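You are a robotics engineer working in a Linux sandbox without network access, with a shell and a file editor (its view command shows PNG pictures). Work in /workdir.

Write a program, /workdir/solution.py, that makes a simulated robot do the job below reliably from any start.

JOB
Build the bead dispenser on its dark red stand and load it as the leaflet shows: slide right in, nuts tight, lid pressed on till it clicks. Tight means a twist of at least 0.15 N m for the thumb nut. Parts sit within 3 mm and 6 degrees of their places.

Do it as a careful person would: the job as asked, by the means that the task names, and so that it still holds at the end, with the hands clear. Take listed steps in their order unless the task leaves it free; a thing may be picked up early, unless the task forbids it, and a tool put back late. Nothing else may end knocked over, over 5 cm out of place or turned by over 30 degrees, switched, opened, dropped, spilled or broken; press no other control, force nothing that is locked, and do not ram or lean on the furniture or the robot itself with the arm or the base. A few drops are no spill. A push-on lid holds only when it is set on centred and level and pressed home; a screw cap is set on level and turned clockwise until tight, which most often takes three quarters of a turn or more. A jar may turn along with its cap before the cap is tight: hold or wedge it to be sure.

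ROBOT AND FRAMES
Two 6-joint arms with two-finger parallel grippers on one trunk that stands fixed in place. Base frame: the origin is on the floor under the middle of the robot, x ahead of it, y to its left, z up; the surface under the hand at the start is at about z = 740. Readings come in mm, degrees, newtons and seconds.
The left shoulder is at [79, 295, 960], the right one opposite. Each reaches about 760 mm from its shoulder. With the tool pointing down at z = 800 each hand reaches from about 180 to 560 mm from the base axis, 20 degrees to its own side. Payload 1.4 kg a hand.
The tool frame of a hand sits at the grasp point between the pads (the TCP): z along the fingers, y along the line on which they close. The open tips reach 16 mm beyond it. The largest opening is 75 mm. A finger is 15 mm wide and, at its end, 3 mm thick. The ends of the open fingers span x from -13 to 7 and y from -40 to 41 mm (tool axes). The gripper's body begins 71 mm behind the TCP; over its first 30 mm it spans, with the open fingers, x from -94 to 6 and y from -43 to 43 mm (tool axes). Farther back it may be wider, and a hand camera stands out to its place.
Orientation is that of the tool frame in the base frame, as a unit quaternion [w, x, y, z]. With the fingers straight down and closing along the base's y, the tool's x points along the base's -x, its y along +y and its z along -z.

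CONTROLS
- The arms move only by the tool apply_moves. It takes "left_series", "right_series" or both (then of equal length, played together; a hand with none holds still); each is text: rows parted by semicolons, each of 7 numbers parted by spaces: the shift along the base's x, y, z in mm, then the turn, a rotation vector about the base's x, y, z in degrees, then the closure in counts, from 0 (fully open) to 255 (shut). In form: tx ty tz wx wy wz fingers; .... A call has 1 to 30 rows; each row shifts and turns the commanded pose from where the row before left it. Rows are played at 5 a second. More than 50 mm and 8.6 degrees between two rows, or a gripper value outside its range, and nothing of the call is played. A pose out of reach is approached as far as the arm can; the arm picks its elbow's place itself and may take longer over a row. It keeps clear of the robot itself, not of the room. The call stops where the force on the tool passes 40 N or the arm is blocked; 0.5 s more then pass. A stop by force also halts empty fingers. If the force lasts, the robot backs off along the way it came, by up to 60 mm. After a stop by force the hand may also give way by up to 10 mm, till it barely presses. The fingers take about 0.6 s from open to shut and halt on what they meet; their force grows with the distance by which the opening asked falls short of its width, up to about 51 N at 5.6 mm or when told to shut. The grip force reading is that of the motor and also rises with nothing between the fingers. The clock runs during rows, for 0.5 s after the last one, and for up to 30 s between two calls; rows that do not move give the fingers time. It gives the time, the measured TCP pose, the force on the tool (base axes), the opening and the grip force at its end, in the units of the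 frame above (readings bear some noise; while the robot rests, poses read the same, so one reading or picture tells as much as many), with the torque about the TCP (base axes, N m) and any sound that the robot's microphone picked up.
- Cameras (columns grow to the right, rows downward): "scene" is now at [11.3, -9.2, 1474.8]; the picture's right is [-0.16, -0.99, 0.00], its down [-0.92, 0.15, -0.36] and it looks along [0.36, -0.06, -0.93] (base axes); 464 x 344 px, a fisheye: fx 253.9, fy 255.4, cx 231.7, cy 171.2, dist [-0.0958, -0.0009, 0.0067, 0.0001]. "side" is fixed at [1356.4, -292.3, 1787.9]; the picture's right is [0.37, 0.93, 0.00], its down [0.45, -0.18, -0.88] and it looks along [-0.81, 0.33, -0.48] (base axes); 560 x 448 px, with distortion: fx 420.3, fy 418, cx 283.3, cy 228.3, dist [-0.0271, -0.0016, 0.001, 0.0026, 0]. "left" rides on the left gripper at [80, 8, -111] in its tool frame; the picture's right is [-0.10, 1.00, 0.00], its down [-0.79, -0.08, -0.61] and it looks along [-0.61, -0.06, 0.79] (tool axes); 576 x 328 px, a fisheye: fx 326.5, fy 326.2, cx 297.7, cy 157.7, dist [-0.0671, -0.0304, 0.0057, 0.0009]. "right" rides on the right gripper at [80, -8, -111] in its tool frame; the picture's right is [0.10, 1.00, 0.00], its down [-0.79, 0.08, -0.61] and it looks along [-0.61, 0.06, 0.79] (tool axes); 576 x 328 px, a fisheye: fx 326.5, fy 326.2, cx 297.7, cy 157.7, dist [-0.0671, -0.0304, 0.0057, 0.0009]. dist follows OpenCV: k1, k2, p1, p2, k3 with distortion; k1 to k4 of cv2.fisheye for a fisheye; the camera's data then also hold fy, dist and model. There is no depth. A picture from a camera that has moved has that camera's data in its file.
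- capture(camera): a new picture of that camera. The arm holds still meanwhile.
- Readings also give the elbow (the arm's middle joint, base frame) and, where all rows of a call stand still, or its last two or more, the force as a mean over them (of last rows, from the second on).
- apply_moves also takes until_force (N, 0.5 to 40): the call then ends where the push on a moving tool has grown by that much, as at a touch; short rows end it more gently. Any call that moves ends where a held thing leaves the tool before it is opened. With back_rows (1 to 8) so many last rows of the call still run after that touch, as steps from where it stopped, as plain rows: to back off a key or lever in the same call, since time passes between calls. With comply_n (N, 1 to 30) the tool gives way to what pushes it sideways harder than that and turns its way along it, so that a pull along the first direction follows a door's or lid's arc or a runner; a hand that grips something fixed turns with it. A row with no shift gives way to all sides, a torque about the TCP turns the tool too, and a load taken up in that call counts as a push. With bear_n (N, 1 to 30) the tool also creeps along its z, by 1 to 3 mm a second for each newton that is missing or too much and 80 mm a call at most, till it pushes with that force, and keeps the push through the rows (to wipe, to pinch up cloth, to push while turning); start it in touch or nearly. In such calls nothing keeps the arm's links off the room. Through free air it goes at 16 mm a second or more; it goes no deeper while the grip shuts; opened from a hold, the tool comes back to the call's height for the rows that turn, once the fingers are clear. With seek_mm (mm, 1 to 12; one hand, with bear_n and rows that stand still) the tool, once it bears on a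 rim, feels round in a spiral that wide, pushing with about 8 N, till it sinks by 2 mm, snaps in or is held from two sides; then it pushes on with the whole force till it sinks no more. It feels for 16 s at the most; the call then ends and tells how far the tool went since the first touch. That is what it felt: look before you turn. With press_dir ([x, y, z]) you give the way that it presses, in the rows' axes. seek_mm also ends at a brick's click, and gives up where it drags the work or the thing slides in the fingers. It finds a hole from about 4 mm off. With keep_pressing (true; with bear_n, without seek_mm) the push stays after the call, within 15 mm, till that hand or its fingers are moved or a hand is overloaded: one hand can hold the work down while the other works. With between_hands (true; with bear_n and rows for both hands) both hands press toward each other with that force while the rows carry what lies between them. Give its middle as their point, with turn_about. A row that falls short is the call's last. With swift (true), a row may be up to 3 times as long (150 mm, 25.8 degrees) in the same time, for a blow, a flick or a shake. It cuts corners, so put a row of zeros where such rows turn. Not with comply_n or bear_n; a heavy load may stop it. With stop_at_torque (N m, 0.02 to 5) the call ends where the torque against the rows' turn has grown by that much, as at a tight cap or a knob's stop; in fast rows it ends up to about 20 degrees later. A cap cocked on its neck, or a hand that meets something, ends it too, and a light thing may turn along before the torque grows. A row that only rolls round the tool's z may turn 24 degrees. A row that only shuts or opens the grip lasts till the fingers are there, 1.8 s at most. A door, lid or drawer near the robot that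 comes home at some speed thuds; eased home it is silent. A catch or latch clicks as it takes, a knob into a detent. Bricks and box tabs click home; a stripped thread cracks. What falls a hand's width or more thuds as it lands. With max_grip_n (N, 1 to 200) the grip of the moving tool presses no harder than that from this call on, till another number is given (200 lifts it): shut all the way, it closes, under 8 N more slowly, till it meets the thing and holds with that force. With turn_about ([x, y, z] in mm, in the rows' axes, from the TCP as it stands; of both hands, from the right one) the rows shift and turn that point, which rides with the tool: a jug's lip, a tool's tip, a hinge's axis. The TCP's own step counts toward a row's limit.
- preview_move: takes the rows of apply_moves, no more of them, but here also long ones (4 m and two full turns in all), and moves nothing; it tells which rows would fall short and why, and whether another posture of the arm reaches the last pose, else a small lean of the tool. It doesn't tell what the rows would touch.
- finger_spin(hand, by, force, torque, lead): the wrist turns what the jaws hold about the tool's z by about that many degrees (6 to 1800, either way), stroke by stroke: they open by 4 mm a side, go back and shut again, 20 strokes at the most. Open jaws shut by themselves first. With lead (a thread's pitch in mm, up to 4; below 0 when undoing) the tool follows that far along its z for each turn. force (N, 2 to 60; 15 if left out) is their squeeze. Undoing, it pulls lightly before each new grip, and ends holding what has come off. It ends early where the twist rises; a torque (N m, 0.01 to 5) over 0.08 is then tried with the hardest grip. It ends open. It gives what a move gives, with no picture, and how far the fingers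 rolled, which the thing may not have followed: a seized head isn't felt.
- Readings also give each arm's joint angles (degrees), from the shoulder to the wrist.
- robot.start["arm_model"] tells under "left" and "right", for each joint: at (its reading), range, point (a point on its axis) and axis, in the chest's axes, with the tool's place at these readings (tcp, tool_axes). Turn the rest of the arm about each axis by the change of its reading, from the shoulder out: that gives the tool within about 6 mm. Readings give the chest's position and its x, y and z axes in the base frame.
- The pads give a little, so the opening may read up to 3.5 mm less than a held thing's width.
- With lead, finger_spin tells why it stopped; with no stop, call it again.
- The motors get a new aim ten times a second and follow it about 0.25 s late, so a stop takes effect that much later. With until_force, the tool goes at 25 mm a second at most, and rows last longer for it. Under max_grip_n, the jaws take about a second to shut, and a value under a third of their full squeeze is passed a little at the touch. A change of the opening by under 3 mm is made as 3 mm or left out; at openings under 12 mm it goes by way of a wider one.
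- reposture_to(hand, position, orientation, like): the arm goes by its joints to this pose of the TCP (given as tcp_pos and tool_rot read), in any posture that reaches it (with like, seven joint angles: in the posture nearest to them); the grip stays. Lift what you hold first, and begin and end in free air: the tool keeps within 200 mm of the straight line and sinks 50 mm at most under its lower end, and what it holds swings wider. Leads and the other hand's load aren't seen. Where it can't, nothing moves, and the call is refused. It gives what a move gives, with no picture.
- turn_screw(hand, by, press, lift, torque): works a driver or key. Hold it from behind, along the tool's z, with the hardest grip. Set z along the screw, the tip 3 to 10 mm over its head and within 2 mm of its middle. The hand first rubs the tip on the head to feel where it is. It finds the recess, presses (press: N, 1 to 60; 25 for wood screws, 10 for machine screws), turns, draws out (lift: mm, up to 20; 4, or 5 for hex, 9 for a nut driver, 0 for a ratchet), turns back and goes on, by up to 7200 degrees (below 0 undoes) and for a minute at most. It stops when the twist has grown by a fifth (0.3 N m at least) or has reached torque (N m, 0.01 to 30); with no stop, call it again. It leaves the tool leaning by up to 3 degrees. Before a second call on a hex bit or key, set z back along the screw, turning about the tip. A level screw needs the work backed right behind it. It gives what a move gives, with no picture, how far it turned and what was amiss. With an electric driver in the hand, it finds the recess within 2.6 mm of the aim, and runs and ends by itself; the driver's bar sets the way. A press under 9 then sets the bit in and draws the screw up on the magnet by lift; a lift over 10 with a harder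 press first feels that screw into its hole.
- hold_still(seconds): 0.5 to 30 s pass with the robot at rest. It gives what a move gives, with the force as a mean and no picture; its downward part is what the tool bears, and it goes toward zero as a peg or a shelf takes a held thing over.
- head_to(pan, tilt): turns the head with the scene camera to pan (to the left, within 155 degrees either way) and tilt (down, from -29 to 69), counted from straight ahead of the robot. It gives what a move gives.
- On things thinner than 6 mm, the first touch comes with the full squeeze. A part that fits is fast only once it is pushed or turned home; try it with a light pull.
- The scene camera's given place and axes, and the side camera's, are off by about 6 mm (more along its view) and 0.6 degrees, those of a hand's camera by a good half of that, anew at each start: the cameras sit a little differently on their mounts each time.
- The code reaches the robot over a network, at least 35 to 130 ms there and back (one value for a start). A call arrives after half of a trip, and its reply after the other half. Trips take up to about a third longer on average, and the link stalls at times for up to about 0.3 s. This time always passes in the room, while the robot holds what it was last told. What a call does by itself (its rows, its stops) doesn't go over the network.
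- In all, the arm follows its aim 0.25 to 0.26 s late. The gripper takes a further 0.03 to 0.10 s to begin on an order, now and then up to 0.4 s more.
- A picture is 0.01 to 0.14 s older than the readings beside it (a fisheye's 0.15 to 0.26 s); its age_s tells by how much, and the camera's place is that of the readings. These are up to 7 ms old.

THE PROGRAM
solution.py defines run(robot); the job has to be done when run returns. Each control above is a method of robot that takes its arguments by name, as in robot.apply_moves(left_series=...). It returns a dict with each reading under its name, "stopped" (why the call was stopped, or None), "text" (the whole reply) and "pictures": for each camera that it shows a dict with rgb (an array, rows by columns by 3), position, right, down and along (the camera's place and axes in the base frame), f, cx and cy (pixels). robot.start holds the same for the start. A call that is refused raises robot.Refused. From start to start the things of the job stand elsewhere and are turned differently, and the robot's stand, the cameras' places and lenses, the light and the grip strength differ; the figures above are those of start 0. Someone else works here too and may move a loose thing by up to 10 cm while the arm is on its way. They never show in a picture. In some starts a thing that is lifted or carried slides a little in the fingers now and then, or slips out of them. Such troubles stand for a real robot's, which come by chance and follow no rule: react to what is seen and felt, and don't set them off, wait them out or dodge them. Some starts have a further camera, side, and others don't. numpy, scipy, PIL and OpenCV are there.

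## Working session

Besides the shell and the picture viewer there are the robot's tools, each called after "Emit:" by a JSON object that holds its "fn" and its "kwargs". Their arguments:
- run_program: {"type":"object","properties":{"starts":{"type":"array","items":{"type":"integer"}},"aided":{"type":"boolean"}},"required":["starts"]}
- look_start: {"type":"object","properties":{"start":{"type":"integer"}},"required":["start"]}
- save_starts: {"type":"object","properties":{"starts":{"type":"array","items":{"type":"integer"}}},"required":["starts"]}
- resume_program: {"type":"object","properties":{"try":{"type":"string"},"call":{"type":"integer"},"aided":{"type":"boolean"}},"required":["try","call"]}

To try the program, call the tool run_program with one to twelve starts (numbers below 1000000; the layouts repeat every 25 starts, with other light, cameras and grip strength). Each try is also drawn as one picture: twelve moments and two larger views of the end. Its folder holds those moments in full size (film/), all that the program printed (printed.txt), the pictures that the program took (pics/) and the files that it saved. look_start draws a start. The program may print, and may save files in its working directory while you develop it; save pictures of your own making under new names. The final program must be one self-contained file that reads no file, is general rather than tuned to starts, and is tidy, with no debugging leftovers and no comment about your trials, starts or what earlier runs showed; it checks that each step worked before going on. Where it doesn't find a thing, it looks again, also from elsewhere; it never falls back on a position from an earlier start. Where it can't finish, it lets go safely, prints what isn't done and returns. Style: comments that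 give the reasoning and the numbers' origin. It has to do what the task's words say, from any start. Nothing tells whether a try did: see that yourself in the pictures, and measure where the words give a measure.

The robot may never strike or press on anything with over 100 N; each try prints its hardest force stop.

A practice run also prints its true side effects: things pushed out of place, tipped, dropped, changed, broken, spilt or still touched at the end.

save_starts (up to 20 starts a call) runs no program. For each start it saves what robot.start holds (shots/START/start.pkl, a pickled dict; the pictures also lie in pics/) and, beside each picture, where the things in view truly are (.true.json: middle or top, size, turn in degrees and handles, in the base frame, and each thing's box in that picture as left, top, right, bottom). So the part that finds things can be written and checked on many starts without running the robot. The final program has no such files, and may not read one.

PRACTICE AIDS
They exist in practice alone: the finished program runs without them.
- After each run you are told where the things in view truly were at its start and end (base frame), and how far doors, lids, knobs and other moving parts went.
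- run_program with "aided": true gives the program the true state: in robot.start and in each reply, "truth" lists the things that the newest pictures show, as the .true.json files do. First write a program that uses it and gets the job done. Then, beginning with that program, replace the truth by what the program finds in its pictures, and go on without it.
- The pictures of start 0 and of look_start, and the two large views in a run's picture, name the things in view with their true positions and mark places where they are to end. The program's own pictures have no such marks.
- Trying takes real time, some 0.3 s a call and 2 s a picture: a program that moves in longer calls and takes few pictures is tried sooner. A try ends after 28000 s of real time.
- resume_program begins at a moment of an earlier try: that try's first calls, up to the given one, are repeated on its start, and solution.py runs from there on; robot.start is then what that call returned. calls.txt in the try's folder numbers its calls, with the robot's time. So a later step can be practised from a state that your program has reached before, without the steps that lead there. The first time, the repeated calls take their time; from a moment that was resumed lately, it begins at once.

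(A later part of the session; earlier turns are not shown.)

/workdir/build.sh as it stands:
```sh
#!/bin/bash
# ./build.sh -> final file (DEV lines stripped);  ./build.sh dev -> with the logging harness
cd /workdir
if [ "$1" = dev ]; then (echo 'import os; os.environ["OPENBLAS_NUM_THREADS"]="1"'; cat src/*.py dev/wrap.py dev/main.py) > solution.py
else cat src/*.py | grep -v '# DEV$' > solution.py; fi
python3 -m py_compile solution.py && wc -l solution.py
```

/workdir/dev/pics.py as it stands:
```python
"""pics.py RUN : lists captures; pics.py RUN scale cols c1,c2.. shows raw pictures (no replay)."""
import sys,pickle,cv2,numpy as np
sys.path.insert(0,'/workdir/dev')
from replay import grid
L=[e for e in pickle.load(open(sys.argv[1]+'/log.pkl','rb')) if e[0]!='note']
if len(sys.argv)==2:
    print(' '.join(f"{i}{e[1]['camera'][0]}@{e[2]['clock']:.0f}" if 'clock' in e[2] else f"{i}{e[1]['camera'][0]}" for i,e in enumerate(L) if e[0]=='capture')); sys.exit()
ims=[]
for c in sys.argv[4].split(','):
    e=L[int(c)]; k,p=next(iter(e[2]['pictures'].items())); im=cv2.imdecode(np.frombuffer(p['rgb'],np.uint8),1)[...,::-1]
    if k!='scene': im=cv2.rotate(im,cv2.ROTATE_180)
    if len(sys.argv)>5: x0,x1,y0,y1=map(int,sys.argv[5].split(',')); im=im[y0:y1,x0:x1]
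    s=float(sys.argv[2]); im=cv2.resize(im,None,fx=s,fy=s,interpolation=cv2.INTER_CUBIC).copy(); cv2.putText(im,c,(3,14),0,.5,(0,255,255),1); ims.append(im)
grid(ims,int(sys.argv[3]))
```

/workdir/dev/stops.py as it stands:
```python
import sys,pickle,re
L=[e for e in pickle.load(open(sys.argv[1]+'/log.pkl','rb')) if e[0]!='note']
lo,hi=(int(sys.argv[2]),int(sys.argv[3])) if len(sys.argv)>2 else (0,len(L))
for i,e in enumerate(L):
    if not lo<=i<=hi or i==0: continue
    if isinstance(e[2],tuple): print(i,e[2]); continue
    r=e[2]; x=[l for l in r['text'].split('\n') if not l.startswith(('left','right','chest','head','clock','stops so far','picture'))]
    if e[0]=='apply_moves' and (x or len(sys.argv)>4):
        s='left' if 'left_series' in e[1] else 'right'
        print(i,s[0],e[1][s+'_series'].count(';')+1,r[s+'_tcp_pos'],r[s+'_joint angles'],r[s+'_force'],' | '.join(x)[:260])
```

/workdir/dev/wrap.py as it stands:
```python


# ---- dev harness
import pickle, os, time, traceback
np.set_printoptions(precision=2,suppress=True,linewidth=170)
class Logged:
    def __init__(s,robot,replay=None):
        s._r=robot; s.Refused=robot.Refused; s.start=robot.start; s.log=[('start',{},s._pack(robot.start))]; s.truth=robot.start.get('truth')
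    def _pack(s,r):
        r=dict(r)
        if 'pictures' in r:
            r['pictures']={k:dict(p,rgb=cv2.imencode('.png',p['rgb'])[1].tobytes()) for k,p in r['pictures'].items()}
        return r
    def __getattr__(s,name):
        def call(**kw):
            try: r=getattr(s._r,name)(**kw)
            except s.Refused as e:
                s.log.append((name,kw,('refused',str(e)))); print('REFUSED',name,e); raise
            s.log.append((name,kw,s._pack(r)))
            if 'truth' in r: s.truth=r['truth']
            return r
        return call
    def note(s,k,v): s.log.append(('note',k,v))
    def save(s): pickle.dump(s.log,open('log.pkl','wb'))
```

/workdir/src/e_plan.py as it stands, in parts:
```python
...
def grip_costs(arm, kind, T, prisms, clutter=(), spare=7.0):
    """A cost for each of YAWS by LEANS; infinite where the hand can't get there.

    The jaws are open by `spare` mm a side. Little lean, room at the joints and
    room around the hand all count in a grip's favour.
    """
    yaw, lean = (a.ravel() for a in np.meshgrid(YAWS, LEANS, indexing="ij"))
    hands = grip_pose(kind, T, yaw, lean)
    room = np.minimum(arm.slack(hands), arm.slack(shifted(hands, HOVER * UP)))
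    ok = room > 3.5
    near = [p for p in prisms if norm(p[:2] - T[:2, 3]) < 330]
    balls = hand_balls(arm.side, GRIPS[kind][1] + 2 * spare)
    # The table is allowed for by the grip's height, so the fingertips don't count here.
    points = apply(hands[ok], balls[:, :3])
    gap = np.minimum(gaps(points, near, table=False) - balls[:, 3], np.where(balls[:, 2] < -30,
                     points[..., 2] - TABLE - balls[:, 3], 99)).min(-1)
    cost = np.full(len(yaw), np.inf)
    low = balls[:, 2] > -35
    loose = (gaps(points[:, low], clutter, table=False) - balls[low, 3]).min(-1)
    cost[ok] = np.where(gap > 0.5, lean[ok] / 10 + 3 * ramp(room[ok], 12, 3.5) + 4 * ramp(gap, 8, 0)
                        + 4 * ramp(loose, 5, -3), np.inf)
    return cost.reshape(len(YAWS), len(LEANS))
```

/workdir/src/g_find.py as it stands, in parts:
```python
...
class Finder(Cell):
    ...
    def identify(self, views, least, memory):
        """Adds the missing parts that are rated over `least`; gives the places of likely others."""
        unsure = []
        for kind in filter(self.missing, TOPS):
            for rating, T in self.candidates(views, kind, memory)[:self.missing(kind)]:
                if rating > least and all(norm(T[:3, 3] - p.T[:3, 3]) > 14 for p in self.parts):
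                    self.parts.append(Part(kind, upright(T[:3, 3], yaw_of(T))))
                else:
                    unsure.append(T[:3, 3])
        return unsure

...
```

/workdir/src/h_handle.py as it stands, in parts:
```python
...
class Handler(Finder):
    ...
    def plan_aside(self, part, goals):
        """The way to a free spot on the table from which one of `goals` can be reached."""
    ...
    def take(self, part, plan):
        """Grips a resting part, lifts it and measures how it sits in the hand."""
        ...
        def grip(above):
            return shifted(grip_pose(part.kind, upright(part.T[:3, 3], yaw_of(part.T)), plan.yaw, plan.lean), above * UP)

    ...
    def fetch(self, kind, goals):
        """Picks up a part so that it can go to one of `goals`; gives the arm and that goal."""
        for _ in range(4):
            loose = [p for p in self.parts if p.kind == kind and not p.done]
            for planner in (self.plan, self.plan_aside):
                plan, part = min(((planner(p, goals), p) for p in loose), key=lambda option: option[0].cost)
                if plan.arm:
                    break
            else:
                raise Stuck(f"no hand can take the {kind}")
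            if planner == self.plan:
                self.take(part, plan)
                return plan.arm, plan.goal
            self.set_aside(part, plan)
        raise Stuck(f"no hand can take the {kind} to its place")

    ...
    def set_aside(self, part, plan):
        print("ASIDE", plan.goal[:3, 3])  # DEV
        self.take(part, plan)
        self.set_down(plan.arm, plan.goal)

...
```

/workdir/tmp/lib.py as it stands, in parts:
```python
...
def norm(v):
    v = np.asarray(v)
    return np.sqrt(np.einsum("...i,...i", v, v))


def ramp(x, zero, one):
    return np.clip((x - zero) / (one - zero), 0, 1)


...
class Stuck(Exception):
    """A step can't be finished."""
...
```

View /workdir/tmp/m.png

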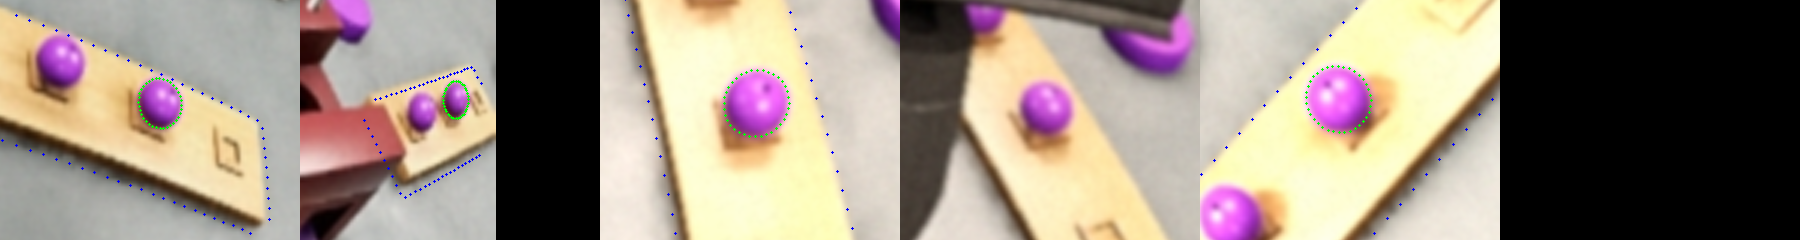

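```bash
cd /workdir && cat > dev/sub.py <<'E'
def sub(p,*pairs):
    p='/workdir/src/'+p; s=open(p).read()
    for a,b in pairs:
        assert s.count(a)==1,(p,a,s.count(a))
        s=s.replace(a,b)
    open(p,'w').write(s)
E
cd dev && python3 - <<'E'
from sub import sub
sub('g_find.py',('all(norm(T[:3, 3] - p.T[:3, 3]) > 14 for p in self.parts):','all(norm(T[:3, 3] - p.T[:3, 3]) > 14 for p in self.parts if p.kind == kind):'))
sub('e_plan.py',('ok = room > 3.5','ok = room > 1'),('3 * ramp(room[ok], 12, 3.5) + 4 * ramp(gap, 8, 0)\n','3 * ramp(room[ok], 12, 3.5) + 4 * ramp(gap, 8, 0)\n                        + 30 * ramp(room[ok], 3.5, 1)'),('                        + 4 * ramp(loose',' + 4 * ramp(loose'))
sub('h_handle.py',('''            for planner in (self.plan, self.plan_aside):
                plan, part = min(((planner(p, goals), p) for p in loose), key=lambda option: option[0].cost)
                if plan.arm:
                    break
            else:
                raise Stuck(f"no hand can take the {kind}")
            if planner == self.plan:
                self.take(part, plan)
                return plan.arm, plan.goal
            self.set_aside(part, plan)
''','''            plan, part = min(((self.plan(p, goals), p) for p in loose), key=lambda option: option[0].cost)
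            detour, other = min(((self.plan_aside(p, goals), p) for p in loose), key=lambda option: option[0].cost)
            # Setting a part down on the way has to be worth a second grip.
            if plan.cost < detour.cost + 4:
                self.take(part, plan)
                return plan.arm, plan.goal
            if not detour.arm:
                break
            self.set_aside(other, detour)
'''))
E
cd .. && sed -n '/^def grip_costs/,$p' src/e_plan.py | tail -8; ./build.sh dev
```

```text
    gap = np.minimum(gaps(points, near, table=False) - balls[:, 3], np.where(balls[:, 2] < -30,
                     points[..., 2] - TABLE - balls[:, 3], 99)).min(-1)
    cost = np.full(len(yaw), np.inf)
    low = balls[:, 2] > -35
    loose = (gaps(points[:, low], clutter, table=False) - balls[low, 3]).min(-1)
    cost[ok] = np.where(gap > 0.5, lean[ok] / 10 + 3 * ramp(room[ok], 12, 3.5) + 4 * ramp(gap, 8, 0)
                        + 30 * ramp(room[ok], 3.5, 1) + 4 * ramp(loose, 5, -3), np.inf)
    return cost.reshape(len(YAWS), len(LEANS))
1895 solution.py
```

Emit:
{"fn": "run_program", "kwargs": {"starts": [12,14,17,3,5], "aided": true}}

```text
start 12: the program ran to its end; ended at 1106 s after 637 calls; force stops 0; side effects: none; picture: runs/013_start12/film.png
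truly, at the start (base frame, mm): dispenser slide middle [356.0, 352.0, 759.0], turned -95.0 degrees; dispenser cover middle [546.0, 367.0, 750.0], turned -93.0 degrees; dispenser tube middle [602.0, -13.0, 781.0], turned 174.0 degrees; catch cup middle [589.0, -117.0, 749.0], turned 169.0 degrees; gumball bead middle [507.0, 33.0, 750.0], turned 19.0 degrees; gumball bead middle [358.0, -74.0, 750.0], turned 10.0 degrees; gumball bead middle [397.0, -117.0, 750.0], turned 141.0 degrees; thumb nut middle [339.0, 161.0, 747.0], turned -45.0 degrees; thumb nut middle [499.0, 244.0, 747.0], turned -101.0 degrees; dispenser lid middle [530.0, 1.0, 746.0], turned -158.0 degrees; capsule cup middle [485.0, -348.0, 754.0], turned -90.0 degrees; puffy flower charm middle [545.0, -434.0, 746.0], turned -60.0 degrees; bead rest middle [423.0, -46.0, 747.0], turned -83.0 degrees; capsule cup middle [530.0, -275.0, 754.0], turned -90.0 degrees; capsule cup middle [565.0, -350.0, 754.0], turned -90.0 degrees; puffy heart charm middle [555.0, -500.0, 746.0], turned -85.0 degrees
truly, at the end (base frame, mm): dispenser slide middle [505.0, 112.0, 819.0], turned -90.0 degrees; dispenser cover middle [504.0, 131.0, 832.0], turned 90.0 degrees; dispenser tube middle [504.0, 130.0, 868.0], turned 174.0 degrees; catch cup middle [429.0, 96.0, 753.0], turned 170.0 degrees; gumball bead middle [505.0, 131.0, 850.0], turned -36.0 degrees; gumball bead middle [506.0, 132.0, 810.0], turned -75.0 degrees; gumball bead middle [504.0, 129.0, 830.0], turned 165.0 degrees; thumb nut middle [477.0, 175.0, 834.0], turned -85.0 degrees; thumb nut middle [533.0, 85.0, 834.0], turned 126.0 degrees; dispenser lid middle [504.0, 130.0, 910.0], turned -177.0 degrees; capsule cup middle [485.0, -348.0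, 754.0], turned -90.0 degrees

start 14: the program ran to its end; ended at 1298 s after 765 calls; force stops 0; side effects: none; picture: runs/013_start14/film.png
truly, at the start (base frame, mm): dispenser slide middle [291.0, 345.0, 759.0], turned 80.0 degrees; dispenser cover middle [556.0, 239.0, 750.0], turned -178.0 degrees; dispenser tube middle [327.0, -252.0, 781.0], turned -106.0 degrees; catch cup middle [606.0, 29.0, 749.0], turned -134.0 degrees; gumball bead middle [517.0, -105.0, 764.0], turned -85.0 degrees; gumball bead middle [522.0, -155.0, 764.0], turned -85.0 degrees; gumball bead middle [547.0, -298.0, 750.0], turned 108.0 degrees; thumb nut middle [332.0, 221.0, 747.0], turned -155.0 degrees; thumb nut middle [329.0, 133.0, 747.0], turned -176.0 degrees; dispenser lid middle [602.0, -109.0, 746.0], turned 93.0 degrees; capsule cup middle [485.0, -398.0, 754.0], turned -90.0 degrees; puffy flower charm middle [544.0, -485.0, 746.0], turned -60.0 degrees; capsule cup middle [530.0, -326.0, 754.0], turned -90.0 degrees; puffy heart charm middle [555.0, -550.0, 746.0], turned -85.0 degrees; capsule cup middle [565.0, -400.0, 754.0], turned -90.0 degrees; puffy butterfly charm middle [551.0, -610.0, 746.0], turned -78.0 degrees
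truly, at the end (base frame, mm): dispenser slide middle [505.0, 63.0, 819.0], turned -90.0 degrees; dispenser cover middle [505.0, 79.0, 832.0], turned 91.0 degrees; dispenser tube middle [364.0, 530.0, 757.0], turned 52.0 degrees; catch cup middle [429.0, 46.0, 753.0], turned -17.0 degrees; gumball bead middle [571.0, 292.0, 750.0], turned 152.0 degrees; gumball bead middle [506.0, 77.0, 829.0], turned 6.0 degrees; gumball bead middle [504.0, 81.0, 810.0], turned -8.0 degrees; thumb nut middle [477.0, 125.0, 834.0], turned 172.0 degrees; thumb nut middle [533.0, 35.0, 834.0], turned 142.0 degrees; dispenser lid middle [505.0, 79.0, 839.0], turned 90.0 degrees; capsule cup middle [485.0, -398.0, 754.0], turned -90.0 degrees; puffy flower charm middle [544.0, -485.0, 746.0], turned -60.0 degrees; puffy heart charm middle [555.0, -550.0, 746.0], turned -85.0 degrees

start 17: the program ran to its end; ended at 1111 s after 744 calls; force stops 4, the hardest at 45 N; side effects: none; picture: runs/013_start17/film.png
truly, at the start (base frame, mm): dispenser slide middle [443.0, -5.0, 759.0], turned -41.0 degrees; dispenser cover middle [622.0, -198.0, 750.0], turned -134.0 degrees; dispenser tube middle [312.0, -568.0, 781.0], turned -179.0 degrees; catch cup middle [429.0, -471.0, 749.0], turned 89.0 degrees; gumball bead middle [291.0, -412.0, 762.0], turned 145.0 degrees; gumball bead middle [224.0, -370.0, 750.0], turned 89.0 degrees; gumball bead middle [149.0, -507.0, 750.0], turned -72.0 degrees; thumb nut middle [406.0, -145.0, 747.0], turned -140.0 degrees; thumb nut middle [555.0, -362.0, 747.0], turned 136.0 degrees; dispenser lid middle [264.0, -503.0, 746.0], turned -145.0 degrees; bead rest middle [226.0, -445.0, 747.0], turned -135.0 degrees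; dispenser leaflet middle [494.0, -642.0, 873.0], turned -139.0 degrees
truly, at the end (base frame, mm): dispenser slide middle [401.0, -384.0, 819.0], turned -135.0 degrees; dispenser cover middle [414.0, -371.0, 832.0], turned -135.0 degrees; dispenser tube middle [414.0, -371.0, 868.0], turned -179.0 degrees; catch cup middle [337.0, -342.0, 753.0], turned -65.0 degrees; gumball bead middle [414.0, -370.0, 849.0], turned 77.0 degrees; gumball bead middle [412.0, -370.0, 810.0], turned 51.0 degrees; gumball bead middle [415.0, -373.0, 830.0], turned -144.0 degrees; thumb nut middle [426.0, -320.0, 834.0], turned -173.0 degrees; thumb nut middle [402.0, -423.0, 834.0], turned 88.0 degrees; dispenser lid middle [414.0, -371.0, 910.0], turned -144.0 degrees; bead rest middle [228.0, -447.0, 747.0], turned -136.0 degrees; capsule cup middle [145.0, -675.0, 754.0], turned -135.0 degrees; capsule cup middle [62.0, -695.0, 754.0], turned -135.0 degrees; capsule cup middle [117.0, -753.0, 754.0], turned -135.0 degrees; dispenser leaflet middle [494.0, -642.0, 873.0], turned -139.0 degrees; puffy flower charm middle [43.0, -798.0, 746.0], turned -105.0 degrees

start 3: the program ran to its end; ended at 845 s after 379 calls; force stops 0; side effects: none; picture: runs/013_start3/film.png
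truly, at the start (base frame, mm): dispenser slide middle [402.0, 277.0, 759.0], turned 88.0 degrees; dispenser cover middle [628.0, 183.0, 750.0], turned 76.0 degrees; dispenser tube middle [552.0, -107.0, 781.0], turned 164.0 degrees; catch cup middle [306.0, -82.0, 749.0], turned -45.0 degrees; gumball bead middle [492.0, -2.0, 754.0], turned -109.0 degrees; gumball bead middle [452.0, -139.0, 762.0], turned -141.0 degrees; gumball bead middle [405.0, -196.0, 750.0], turned 139.0 degrees; thumb nut middle [413.0, 54.0, 747.0], turned -170.0 degrees; thumb nut middle [518.0, 218.0, 747.0], turned -85.0 degrees; dispenser lid middle [491.0, -271.0, 746.0], turned 12.0 degrees; capsule cup middle [535.0, -448.0, 754.0], turned -90.0 degrees; capsule cup middle [580.0, -375.0, 754.0], turned -90.0 degrees; puffy flower charm middle [594.0, -535.0, 746.0], turned -60.0 degrees; capsule cup middle [615.0, -450.0, 754.0], turned -90.0 degrees; bead rest middle [470.0, -152.0, 747.0], turned -92.0 degrees; puffy heart charm middle [605.0, -600.0, 746.0], turned -85.0 degrees
truly, at the end (base frame, mm): dispenser slide middle [555.0, 12.0, 819.0], turned -90.0 degrees; dispenser cover middle [555.0, 29.0, 832.0], turned 90.0 degrees; dispenser tube middle [552.0, -107.0, 781.0], turned 164.0 degrees; catch cup middle [306.0, -82.0, 749.0], turned -45.0 degrees; gumball bead middle [452.0, -139.0, 762.0], turned -141.0 degrees; gumball bead middle [405.0, -196.0, 750.0], turned 139.0 degrees; thumb nut middle [413.0, 54.0, 747.0], turned -170.0 degrees; dispenser lid middle [491.0, -271.0, 746.0], turned 12.0 degrees; capsule cup middle [535.0, -448.0, 754.0], turned -90.0 degrees

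start 5: the program ran to its end; ended at 865 s after 420 calls; force stops 0; side effects: none; picture: runs/013_start5/film.png
truly, at the start (base frame, mm): dispenser slide middle [372.0, 205.0, 759.0], turned 133.0 degrees; dispenser cover middle [564.0, 185.0, 750.0], turned -129.0 degrees; dispenser tube middle [599.0, 32.0, 781.0], turned -90.0 degrees; catch cup middle [338.0, -22.0, 749.0], turned 53.0 degrees; gumball bead middle [442.0, 9.0, 754.0], turned -131.0 degrees; gumball bead middle [364.0, -208.0, 750.0], turned 92.0 degrees; gumball bead middle [396.0, -301.0, 750.0], turned 30.0 degrees; thumb nut middle [460.0, 131.0, 747.0], turned -64.0 degrees; thumb nut middle [608.0, 83.0, 747.0], turned -155.0 degrees; dispenser lid middle [536.0, -218.0, 746.0], turned 169.0 degrees; bead rest middle [438.0, -249.0, 747.0], turned -91.0 degrees
truly, at the end (base frame, mm): dispenser slide middle [505.0, -38.0, 819.0], turned -90.0 degrees; dispenser cover middle [505.0, -20.0, 832.0], turned -90.0 degrees; dispenser tube middle [599.0, 32.0, 781.0], turned -90.0 degrees; catch cup middle [338.0, -22.0, 749.0], turned 53.0 degrees; gumball bead middle [442.0, 9.0, 754.0], turned -131.0 degrees; gumball bead middle [364.0, -208.0, 750.0], turned 92.0 degrees; gumball bead middle [396.0, -301.0, 750.0], turned 30.0 degrees; thumb nut middle [533.0, -65.0, 834.0], turned -100.0 degrees; thumb nut middle [488.0, 13.0, 837.0], turned -150.0 degrees; dispenser lid middle [536.0, -218.0, 746.0], turned 169.0 degrees; capsule cup middle [485.0, -498.0, 754.0], turned -90.0 degrees; capsule cup middle [530.0, -425.0, 754.0], turned -90.0 degrees
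```

```bash
cd /workdir; cat runs/013_start12/printed.txt | head -5; echo ---3; sed -n '/STEP nut 1/,$p' runs/013_start3/out.txt | cut -c1-170 | head -60
```

```text
---3
STEP nut 1 242.5
TAKE nut left 10.6 40 60 [521.98 222.74 739.42]
  refit 0.72 0.72 96 [ 0.11  1.57  0.54  0.06  0.13 -0.  ]
  refit 0.69 0.69 99 [-0.06  0.55 -0.23  0.07  0.1   0.  ]
  refit 0.66 0.66 101 [-0.42  0.5   0.32  0.08  0.04 -0.  ]
  closed 20.9 [ 1.   -0.42 -0.21]
   held 0.75 62 [-0.05 -0.13  0.13  0.09 -0.02  0.  ] anchor 0.95 161
   held 0.74 60 [-0.13 -0.05 -0.06 -0.14  0.48  0.  ] anchor 0.62 150
   held 0.76 60 [-0.08 -0.02 -0.03 -0.09  0.36  0.  ] anchor 0.52 145
  line [-0.75  0.63  5.31  0.66  0.7  -0.3 ] 
   held 0.76 59 [ 0.07  0.04  0.02  0.02 -0.21 -0.  ] anchor 0.58 147
  line [ 0.28  0.4  -1.92  0.07 -0.24 -0.13] 
   held 0.75 59 [ 0.01 -0.    0.01 -0.01 -0.05 -0.  ] anchor 0.63 146
  peck 0 0 False in by 0.3 [ 0.48 -0.39  5.98 -0.37 -0.61 -0.11] [1.3, -0.4, 6.5] 
   held 0.76 59 [-0.    0.01  0.02 -0.    0.07 -0.  ] anchor 0.61 148
  peck 0 0 True in by 0.9 [-0.36 -1.29  6.76 -0.36 -0.39 -0.31] [0.5, -1.8, 8.7] 
   held 0.75 59 [-0.03 -0.01 -0.01  0.03  0.12  0.  ] anchor 0.54 149
  line [ 2.54 -1.63  0.02 -0.5  -0.76 -0.4 ] 
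   held 0.76 60 [-0.   -0.04  0.01 -0.06 -0.06  0.  ] anchor 0.58 150
  line [ 1.98  0.41  0.94  0.14 -0.21 -0.05] 
   held 0.75 59 [ 0.02  0.    0.   -0.06 -0.05 -0.  ] anchor 0.58 148
  line [ 1.38  0.39 -1.62  0.03 -0.16  0.01] 
   held 0.75 59 [ 0.    0.01  0.    0.03 -0.01  0.  ] anchor 0.58 149
  line [ 1.59  0.19 -0.75  0.   -0.22  0.04] 
   held 0.73 59 [ 0.02  0.03 -0.01  0.03 -0.03 -0.  ] anchor 0.64 148
  peck 0 0 False in by 0.7 [ 0.52 -0.43  5.13 -0.2  -0.32  0.05] [2.5, -1.7, 7.1] 
   held 0.72 57 [-0.2  -0.12 -0.2  -0.06  0.28  0.  ] anchor 0.61 148
  peck 0 0 True in by 5.0 [ 0.73 -0.5   4.41 -0.11 -0.23 -0.19] [3.3, -1.5, 4.7] 
  left 0.74 97 [-0.09  0.18  0.29  0.05  0.59  0.  ] 
TIGHTEN left 50 10 105
  turn 95 0.3 20.0 [-0.06, -0.06, 0.04] [-8.9, 1.5, -0.6] 
  turn 95 0.5 19.9 [-0.01, 0.08, 0.06] [-5.4, -0.2, 0.1] 
  turn 95 0.8 19.9 [-0.16, 0.19, 0.09] [-3.6, -1.2, 0.0] 
  turn 95 1.1 19.9 [-0.15, 0.06, 0.07] [-8.6, 2.0, -0.5] 
  turn 95 1.3 19.9 [-0.15, -0.07, 0.1] [-10.2, 1.8, -0.1] 
  turn 95 1.6 19.9 [-0.16, 0.05, 0.05] [-7.8, 0.9, 0.3] 
  turn 95 1.8 19.9 [-0.16, -0.17, 0.09] [-9.8, 1.3, 0.1] 
  turn 95 2.1 19.7 [-0.17, 0.03, 0.09] [-7.9, 1.1, -1.0] 
  turn 94 2.4 19.7 [0.02, 0.19, 0.06] [-7.3, -0.3, 0.0] 
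  turn 95 2.6 19.6 [-0.05, -0.09, 0.08] [-8.2, 0.7, 0.0] 
  turn 95 2.9 19.6 [-0.04, -0.1, 0.08] [-8.2, 0.7, 0.5] 
  turn 95 3.2 19.7 [-0.07, 0.16, 0.05] [2.1, -3.3, 0.5] 
  turn 94 3.4 19.7 [-0.07, 0.2, 0.07] [-5.4, -0.6, 0.4] 
  turn 94 3.7 19.7 [-0.15, 0.06, 0.01] [-7.5, 0.6, 0.0] 
  turn 95 3.9 19.6 [-0.17, -0.08, 0.09] [-10.0, 2.3, 2.1] 
  turn 95 4.2 19.7 [-0.21, -0.19, 0.05] [-8.8, 0.6, 0.1] 
  turn 95 4.5 19.6 [-0.06, 0.11, 0.08] [-7.9, -0.5, -0.1] 
  turn 95 4.7 19.6 [-0.2, 0.01, 0.05] [-9.1, -0.3, -0.1] 
  turn 95 5.0 19.5 [-0.18, -0.12, 0.05] [-9.2, 0.8, 0.0] 
  turn 94 5.3 19.5 [-0.27, 0.09, 0.11] [-7.4, 0.2, -0.6] 
  turn 94 5.5 19.6 [-0.21, 0.12, 0.07] [-7.4, -1.4, -0.2] 
  turn 95 5.8 19.5 [-0.19, -0.12, 0.05] [-10.5, 0.2, 0.1] 
  turn 95 6.1 19.3 [-0.2, -0.16, 0.06] [-9.7, 0.6, 0.6] 
Looking again for the nut: it didn't get tight
Stopped (can't find: nut). Not done: nut 1, nut 2, catch cup, tube, bead 1, bead 2, bead 3, lid
cpu 104.344295152
```

```bash
cd /workdir && echo ---5; sed -n '/STEP nut 2/,$p' runs/013_start5/out.txt | cut -c1-170 | head -42; echo ---14;  sed -n '/STEP tube/,$p' runs/013_start14/out.txt | grep -v -E "held|refit" | cut -c1-170 | head -50
```

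```text
---5
STEP nut 2 221.7
TAKE nut left 11.5 45 30 [616.28  77.02 739.75]
  refit 0.72 0.72 98 [ 1.51  1.48 -1.09  0.07  0.13  0.  ]
  refit 0.71 0.71 100 [-0.03  0.07  0.2   0.03  0.03 -0.  ]
  refit 0.69 0.69 99 [-0.82 -0.47  0.33 -0.11 -0.1   0.  ]
  closed 21.2 [ 1.37  0.35 -1.04]
   held 0.64 59 [-0.03 -0.34  1.21 -0.51  0.15  0.  ] anchor 0.9 218
   held 0.56 59 [ 0.12  0.15 -0.11  0.53 -0.14 -0.  ] anchor 0.78 192
   held 0.63 62 [ 0.2   0.04  0.1  -0.19  0.15  0.  ] anchor 0.81 136
  line [ 0.66  1.32 11.08 -0.05  0.56 -0.06] 
   held 0.65 54 [-0.27 -0.05 -0.1   0.46 -0.05 -0.  ] anchor 0.86 125
  line [ 0.24  1.41 -1.04  0.56  0.21  0.  ] 
   held 0.65 59 [ 0.08 -0.03  0.05 -0.19 -0.2   0.  ] anchor 0.84 127
  line [-0.22 -0.6  -0.06 -0.27 -0.18 -0.04] 
   held 0.67 59 [-0.07 -0.08 -0.01 -0.26  0.09 -0.  ] anchor 0.87 124
  peck 0 0 False in by -1.4 [ 3.5  -4.03  8.42 -0.77 -1.13 -0.12] [-1.1, 1.3, 5.4] 
   held 0.72 47 [ 0.17 -0.01  0.05 -0.23 -0.57  0.  ] anchor 0.87 123
  peck 0 0 True in by 3.4 [ 6.13 -4.12  5.95 -0.9  -1.23 -0.08] [6.2, -4.1, -0.8] 
  left 0.27 99 [-0.57 -0.1  -0.17  0.37 -0.2   0.  ] 
  left 0.27 94 [ 0.2  -1.72  0.16  0.23 -0.28 -0.  ] 
  left 0.28 91 [-0.74 -0.54  0.02  0.49 -0.46  0.  ] 
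TAKE nut left 7.6 25 50 [497.41  10.27 837.8 ]
  refit 0.47 0.0 92 [-1.64 -1.   -8.08 -0.07  0.04 -0.  ]
Looking again for the nut: it isn't where it was
Stopped (can't find: nut). Not done: nut 2, catch cup, tube, bead 1, bead 2, bead 3, lid
cpu 103.403938259
---14
STEP tube 932.1
TAKE tube left 8.6 40 25 [ 323.93 -259.95  740.83]
  closed 38.1 [ 0.61 -1.65  0.05]
   WIDE 0.26 0.44 [ 0.67 -2.66  7.72 -1.07  0.38  0.  ]
  line [-2.28 -0.87  8.44 -0.3   0.96  0.65] TRUE [ 0.1 -0.6 -0.3] tilt 1
  line [ 1.53  1.11  0.12  0.18 -0.39 -0.34] TRUE [-1.5 -0.7  0.4] tilt 1
  line [ 0.46 -0.04  0.18  0.26 -0.2  -0.32] TRUE [-1.3 -0.7  0.5] tilt 1
  peck 0 0 False in by 4.4 [-1.28  0.74  2.08  0.24 -0.07 -0.26] [0.0, 0.0, 1.1] TRUE [-1.2 -0.3  0.9] tilt 1
  left 0.59 107 [-0.49  0.23  0.76 -0.37  0.58 -0.  ] TRUE [-1.  -1.1  1.5] tilt 0
STEP bead 1 968.6
TAKE bead right 6.4 0 185 [ 532.63 -302.23  739.72]
  closed 18.9 [ 0.75 -0.38  0.25]
  line [-0.23  0.72 12.26  0.31  0.64  0.11] TRUE [ 1.8 -1.2  0.7] tilt 74
  line [ 0.59  0.58  0.05 -0.07 -0.13 -0.18] TRUE [ 0.9 -0.4  0.4] tilt 75
  line [ 0.38  0.11 -0.09 -0.3  -0.17  0.07] TRUE [ 1.4 -0.6  0.3] tilt 75
STEP bead 2 975.7
TAKE bead right 8.2 0 355 [ 516.22 -158.28  750.47]
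  closed 18.6 [ 1.16 -0.5  -0.68]
  line [-0.17  0.04 11.3   0.57  0.56 -0.25] TRUE [ 1.5  0.9 -0.3] tilt 49
  line [ 0.58  0.18  0.58 -0.19 -0.12 -0.04] TRUE [ 0.3  0.6 -0. ] tilt 50
STEP bead 3 975.7
TAKE bead right 9.0 0 225 [ 511.41 -108.35  750.66]
  closed 18.6 [-0.45  0.59 -1.81]
  line [ 1.35 -0.89 11.39  0.35  0.4  -0.03] TRUE [ 1.4 -1.6 -0.2] tilt 49
  line [ 0.56  0.88  1.04 -0.29 -0.28 -0.06] TRUE [ 1.6 -1.5  0.4] tilt 50
  line [ 0.1   0.17 -0.28 -0.44  0.02  0.2 ] TRUE [ 2.3 -0.9  0.1] tilt 49
STEP lid 975.7
TAKE lid right 11.2 45 125 [ 593.17 -112.37  739.78]
  closed 40.6 [ 0.84 -0.12  1.94]
  line [-0.1  -0.32  9.27 -0.17  0.62  0.04] TRUE [0.8 1.  2.7] tilt 1
  line [ 0.63  0.66  0.27  0.01 -0.19 -0.03] TRUE [-0.2  0.6  2.7] tilt 0
  line [ 0.65  0.6   0.36  0.01 -0.18 -0.04] TRUE [-0.1  0.6  2.8] tilt 0
  line [ 0.59  0.63  0.35 -0.04 -0.15 -0.03] TRUE [-0.1  0.6  2.8] tilt 0
  press -3 [-0.44 -0.88  1.58 -0.02  0.07 -0.19] [1.1, 1.4, -0.3] []
  press 0 [ 0.06 -0.23  2.87  0.17 -0.13 -0.15] [2.2, 2.8, 2.0] []
  press 3 [-0.31  0.13  1.68  0.04  0.09 -0.09] [-3.2, -2.0, 0.4] []
  press 6 [-0.1  -0.22  3.42  0.12  0.01 -0.17] [-1.1, 0.2, 0.5] []
  press 9 [-0.31  0.13  3.12  0.09 -0.05 -0.08] [3.4, 3.0, 1.2] []
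  press 12 [-0.19  0.11  2.62  0.09 -0.05 -0.07] [1.3, 0.6, 1.4] []
  press 15 [ 0.27  0.26  2.71  0.12  0.01 -0.18] [-0.2, 0.8, 1.8] []
  press 18 [-0.78 -0.76  0.87 -0.02  0.07 -0.22] [-4.9, -2.7, -1.3] []
  line [ 1.07  0.91 -1.53 -0.25  0.12 -0.03] TRUE [0.6 1.1 2.9] tilt 1
  line [ 0.58  0.24  1.39 -0.07 -0.03 -0.01] TRUE [-0.7 -0.4  2.8] tilt 0
  left 0.14 74 [ 1.39 -1.24  0.11  0.47  1.72  0.  ] TRUE [ 0.8  1.6 71.5] tilt 0
  left 0.06 79 [ 0.96  0.24  0.29 -0.26  0.07 -0.  ] TRUE [-0.8  1.  71.7] tilt 0
  left 0.08 78 [ 0.99 -0.24  0.26  0.23  0.43 -0.  ] TRUE [-0.2  1.  71.7] tilt 0
Looking again for the lid: it didn't stay in its place
Stopped (can't find: lid). Not done: lid
cpu 42.599348789
```

```bash
cd /workdir && python3 dev/stops.py runs/013_start14 | cut -c1-250 | grep -v "torque grew" | tail -8; python3 dev/pics.py runs/013_start14 | tr ' ' '\n' | tail -42 | tr '\n' ' '; echo; python3 dev/pics.py runs/013_start3 | tr ' ' '\n' | tail -40 | tr '\n' ' '; echo;  python3 dev/stops.py runs/013_start3 | cut -c1-250 | tail -5; grep -E "STEP|Looking|peck|TIGHT|left" runs/013_start14/out.txt | cut -c1-150 | head -40
```

```text
50 l 27 [383.1, 320.6, 886.3] [-2.3, 12.4, 0.0, 111.3, 49.9, 106.2, 66.9] [-0.6, -0.1, 0.4] stopped in row 10 (left hand): the held thing left the tool; the commanded pose is now the measured one
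66 l 21 [454.7, 376.6, 879.5] [-8.3, 22.8, 0.0, 100.3, 39.1, 105.8, 38.8] [-1.6, -0.5, -0.6] stopped in row 6 (left hand): the held thing left the tool; the commanded pose is now the measured one
601 r 2 [507.7, 69.4, 914.4] [42.4, 41.8, 0.0, 71.5, 22.5, 102.9, 10.6] [-3.3, -3.1, -0.5] heard: thud
622 r 2 [509.8, 70.3, 918.5] [42.3, 41.9, 0.0, 70.7, 22.8, 102.9, 11.0] [0.6, 1.2, 1.1] heard: thud
635r 637r 644r 648r 652r 654r 656r 659r 661r 663r 670r 672r 674r 685r 693r 696r 698r 700r 703l 706r 709l 711l 714r 717l 720r 722r 725l 728r 731l 733l 735l 738r 741l 744r 746r 749l 751l 753l 756r 758r 761l 764r 
159l 161l 163l 171l 173l 176l 178l 186l 192l 194l 203l 206l 210l 212l 214l 216l 316r 319l 322r 324r 327l 329l 332r 335l 338r 341l 344r 347l 350r 353l 356r 358r 360r 363l 366r 368r 370r 373l 376r 378r 
left mount [-0.73  0.15  0.53 -0.05  0.06 -0.08] off [-0.13  0.07  0.1   1.07  0.27 -1.73 -1.37 -4.98 -0.4 ]
STEP slide 96.8
TAKE slide left 5.3 25 30 [282.17 342.83 741.33]
Looking again for the slide: it slipped out of the fingers
TAKE slide left 5.3 25 30 [359.61 391.47 739.75]
Looking again for the slide: it slipped out of the fingers
TAKE slide left 5.3 25 30 [393.57 413.35 740.78]
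  peck 0 0 False in by 7.1 [-0.25  0.15  1.71 -0.31 -0.16  0.16] [0.0, 0.3, 0.5] TRUE [ 0.5  0.1 -0. ] tilt 1
  left 1.0 39 [ 0.1  -0.19  0.01  0.28 -0.66  0.32] TRUE [ 0.8 -0.1 -0.5] tilt 0
STEP cover 189.1
TAKE cover left 3.7 15 50 [546.08 235.58 737.85]
  peck 0 0 False in by 5.8 [-0.49  0.06  1.7  -0.04 -0.26  0.17] [3.5, -2.4, 0.4] TRUE [ 0.7 -0.3  0.5] tilt 0
  left 0.69 102 [ 0.25 -0.65  0.13 -0.3  -0.43  0.53] TRUE [0.1 0.2 0.2] tilt 0
STEP nut 1 237.1
TAKE nut left 8.1 25 60 [322.53 131.81 740.43]
  peck 0 0 False in by 5.0 [ 0.4  -0.32  3.3  -0.22 -0.03  0.01] [0.8, 0.1, 6.3] TRUE [ 0.8  0.7 -0. ] tilt 0
  left 0.75 95 [ 0.09 -0.    0.36 -0.07  1.25  0.  ] TRUE [0.5 0.2 0.4] tilt 0
TIGHTEN left 40 0 120
  turn 34 6.1 19.8 [0.21, -0.16, 0.0] [-3.4, 1.1, -1.6] stopped in row 8 (left hand): the torque grew by the amount 
  turn 3 6.1 20.5 [0.08, 0.01, -0.01] [-3.6, 3.8, -2.5] stopped in row 4 (left hand): the torque grew by the amount 
  turn 2 6.2 19.8 [0.03, 0.08, -0.02] [-4.5, 5.3, -2.5] stopped in row 3 (left hand): the torque grew by the amount 
STEP nut 2 520.1
TAKE nut left 2.8 0 140 [324.08 219.67 739.82]
  peck 0 0 False in by 1.3 [-0.44 -0.61  5.25 -0.18 -0.22  0.1 ] [1.9, 1.1, 10.5] TRUE [-1.8  0.6 -1.3] tilt 2
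  peck 0 0 True in by 1.2 [ 0.08 -0.29  6.94 -0.43 -0.28  0.04] [4.7, -0.5, 12.4] TRUE [-1.4  0.5 -1.2] tilt 2
  peck 0 0 False in by 1.3 [-0.99 -0.63  6.09 -0.09  0.04 -0.04] [3.8, -0.9, 11.4] TRUE [-1.8  0.7 -1.3] tilt 2
  peck 0 0 True in by 1.2 [-0.95 -0.49  6.95 -0.46 -0.15 -0.05] [4.4, -0.8, 13.2] TRUE [-1.4  0.5 -1.2] tilt 2
  peck 1 0 False in by 1.3 [-0.87 -0.59  6.   -0.17 -0.08  0.02] [4.7, -0.7, 9.7] TRUE [-1.5  0.8 -1.3] tilt 2
  peck 1 0 True in by 1.1 [-0.94 -0.5   7.33 -0.45  0.16  0.15] [3.9, 0.3, 11.8] TRUE [-1.1  0.6 -1.1] tilt 2
  peck -1 0 False in by 1.1 [ 0.39 -0.13  4.99  0.03 -0.09 -0.18] [1.8, -1.7, 5.0] TRUE [-1.   0.3 -2.1] tilt 2
  peck -1 0 True in by 1.1 [ 1.5  -0.67  6.87 -0.62 -0.31  0.03] [4.3, -1.0, 9.5] TRUE [-0.9  1.1 -2.1] tilt 2
  peck 0 1 False in by 6.0 [ 0.92  0.73  2.03  0.1  -0.44 -0.04] [0.8, 0.2, 4.6] TRUE [-1.2  0.8 -1. ] tilt 0
  left 0.85 94 [ 0.22  1.47 -0.5  -0.8   0.75 -0.  ] TRUE [-1.1  0.3 -0.5] tilt 0
TIGHTEN left 5 0 120
  turn 70 6.1 21.1 [-0.07, 0.28, -0.04] [0.7, 0.5, 0.2] stopped in row 15 (left hand): the torque grew by the amount
  turn 12 6.2 19.8 [0.0, 0.03, -0.15] [4.8, -2.6, 1.5] stopped in row 5 (left hand): the torque grew by the amount 
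  turn 15 6.2 19.8 [-0.11, -0.12, -0.26] [-1.9, 0.8, -0.3] stopped in row 6 (left hand): the torque grew by the amount 
STEP catch cup 879.4
TAKE cup left 15.9 50 5 [598.    24.96 739.68]
  left 0.64 84 [ 1.23  0.49  0.82  0.11 -0.32 -0.  ] TRUE [-0.3  1.5  1.1] tilt 0
```

```bash
cd /workdir; ls; wc -l src/*.py dev/*.py; cat build.sh; ls runs
```

```text
__pycache__
build.sh
dev
pics
runs
shots
solution.py
src
start0
tmp
   166 src/a_geom.py
   217 src/b_shapes.py
   244 src/c_vision.py
   183 src/d_arm.py
   118 src/e_plan.py
   232 src/f_cell.py
   193 src/g_find.py
   225 src/h_handle.py
   266 src/i_job.py
    83 dev/common.py
    43 dev/e1.py
    38 dev/e2.py
    17 dev/e3.py
    15 dev/e4.py
    38 dev/e5.py
    59 dev/e6.py
    10 dev/e7.py
    14 dev/harvest.py
     9 dev/hv.py
    82 dev/lib0.py
    26 dev/main.py
    14 dev/pics.py
    64 dev/replay.py
    24 dev/shapecal.py
    10 dev/stops.py
     6 dev/sub.py
    14 dev/sv.py
    34 dev/tools.py
    98 dev/vis0.py
    24 dev/wrap.py
     6 dev/zoom.py
  2572 total
#!/bin/bash
# ./build.sh -> final file (DEV lines stripped);  ./build.sh dev -> with the logging harness
cd /workdir
if [ "$1" = dev ]; then (echo 'import os; os.environ["OPENBLAS_NUM_THREADS"]="1"'; cat src/*.py dev/wrap.py dev/main.py) > solution.py
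else cat src/*.py | grep -v '# DEV$' > solution.py; fi
python3 -m py_compile solution.py && wc -l solution.py
002_start1
003_start1
004_start1
005_start1
006_start1
006_start2
006_start3
007_start14
007_start17
007_start6
008_start14
008_start17
008_start5
008_start6
009_start13
009_start14
009_start17
010_start12
010_start13
010_start14
010_start17
011_start12
011_start14
011_start17
012_start0
012_start14
012_start2
012_start3
012_start4
012_start5
012_start8
012_start9
013_start12
013_start14
013_start17
013_start3
013_start5
```

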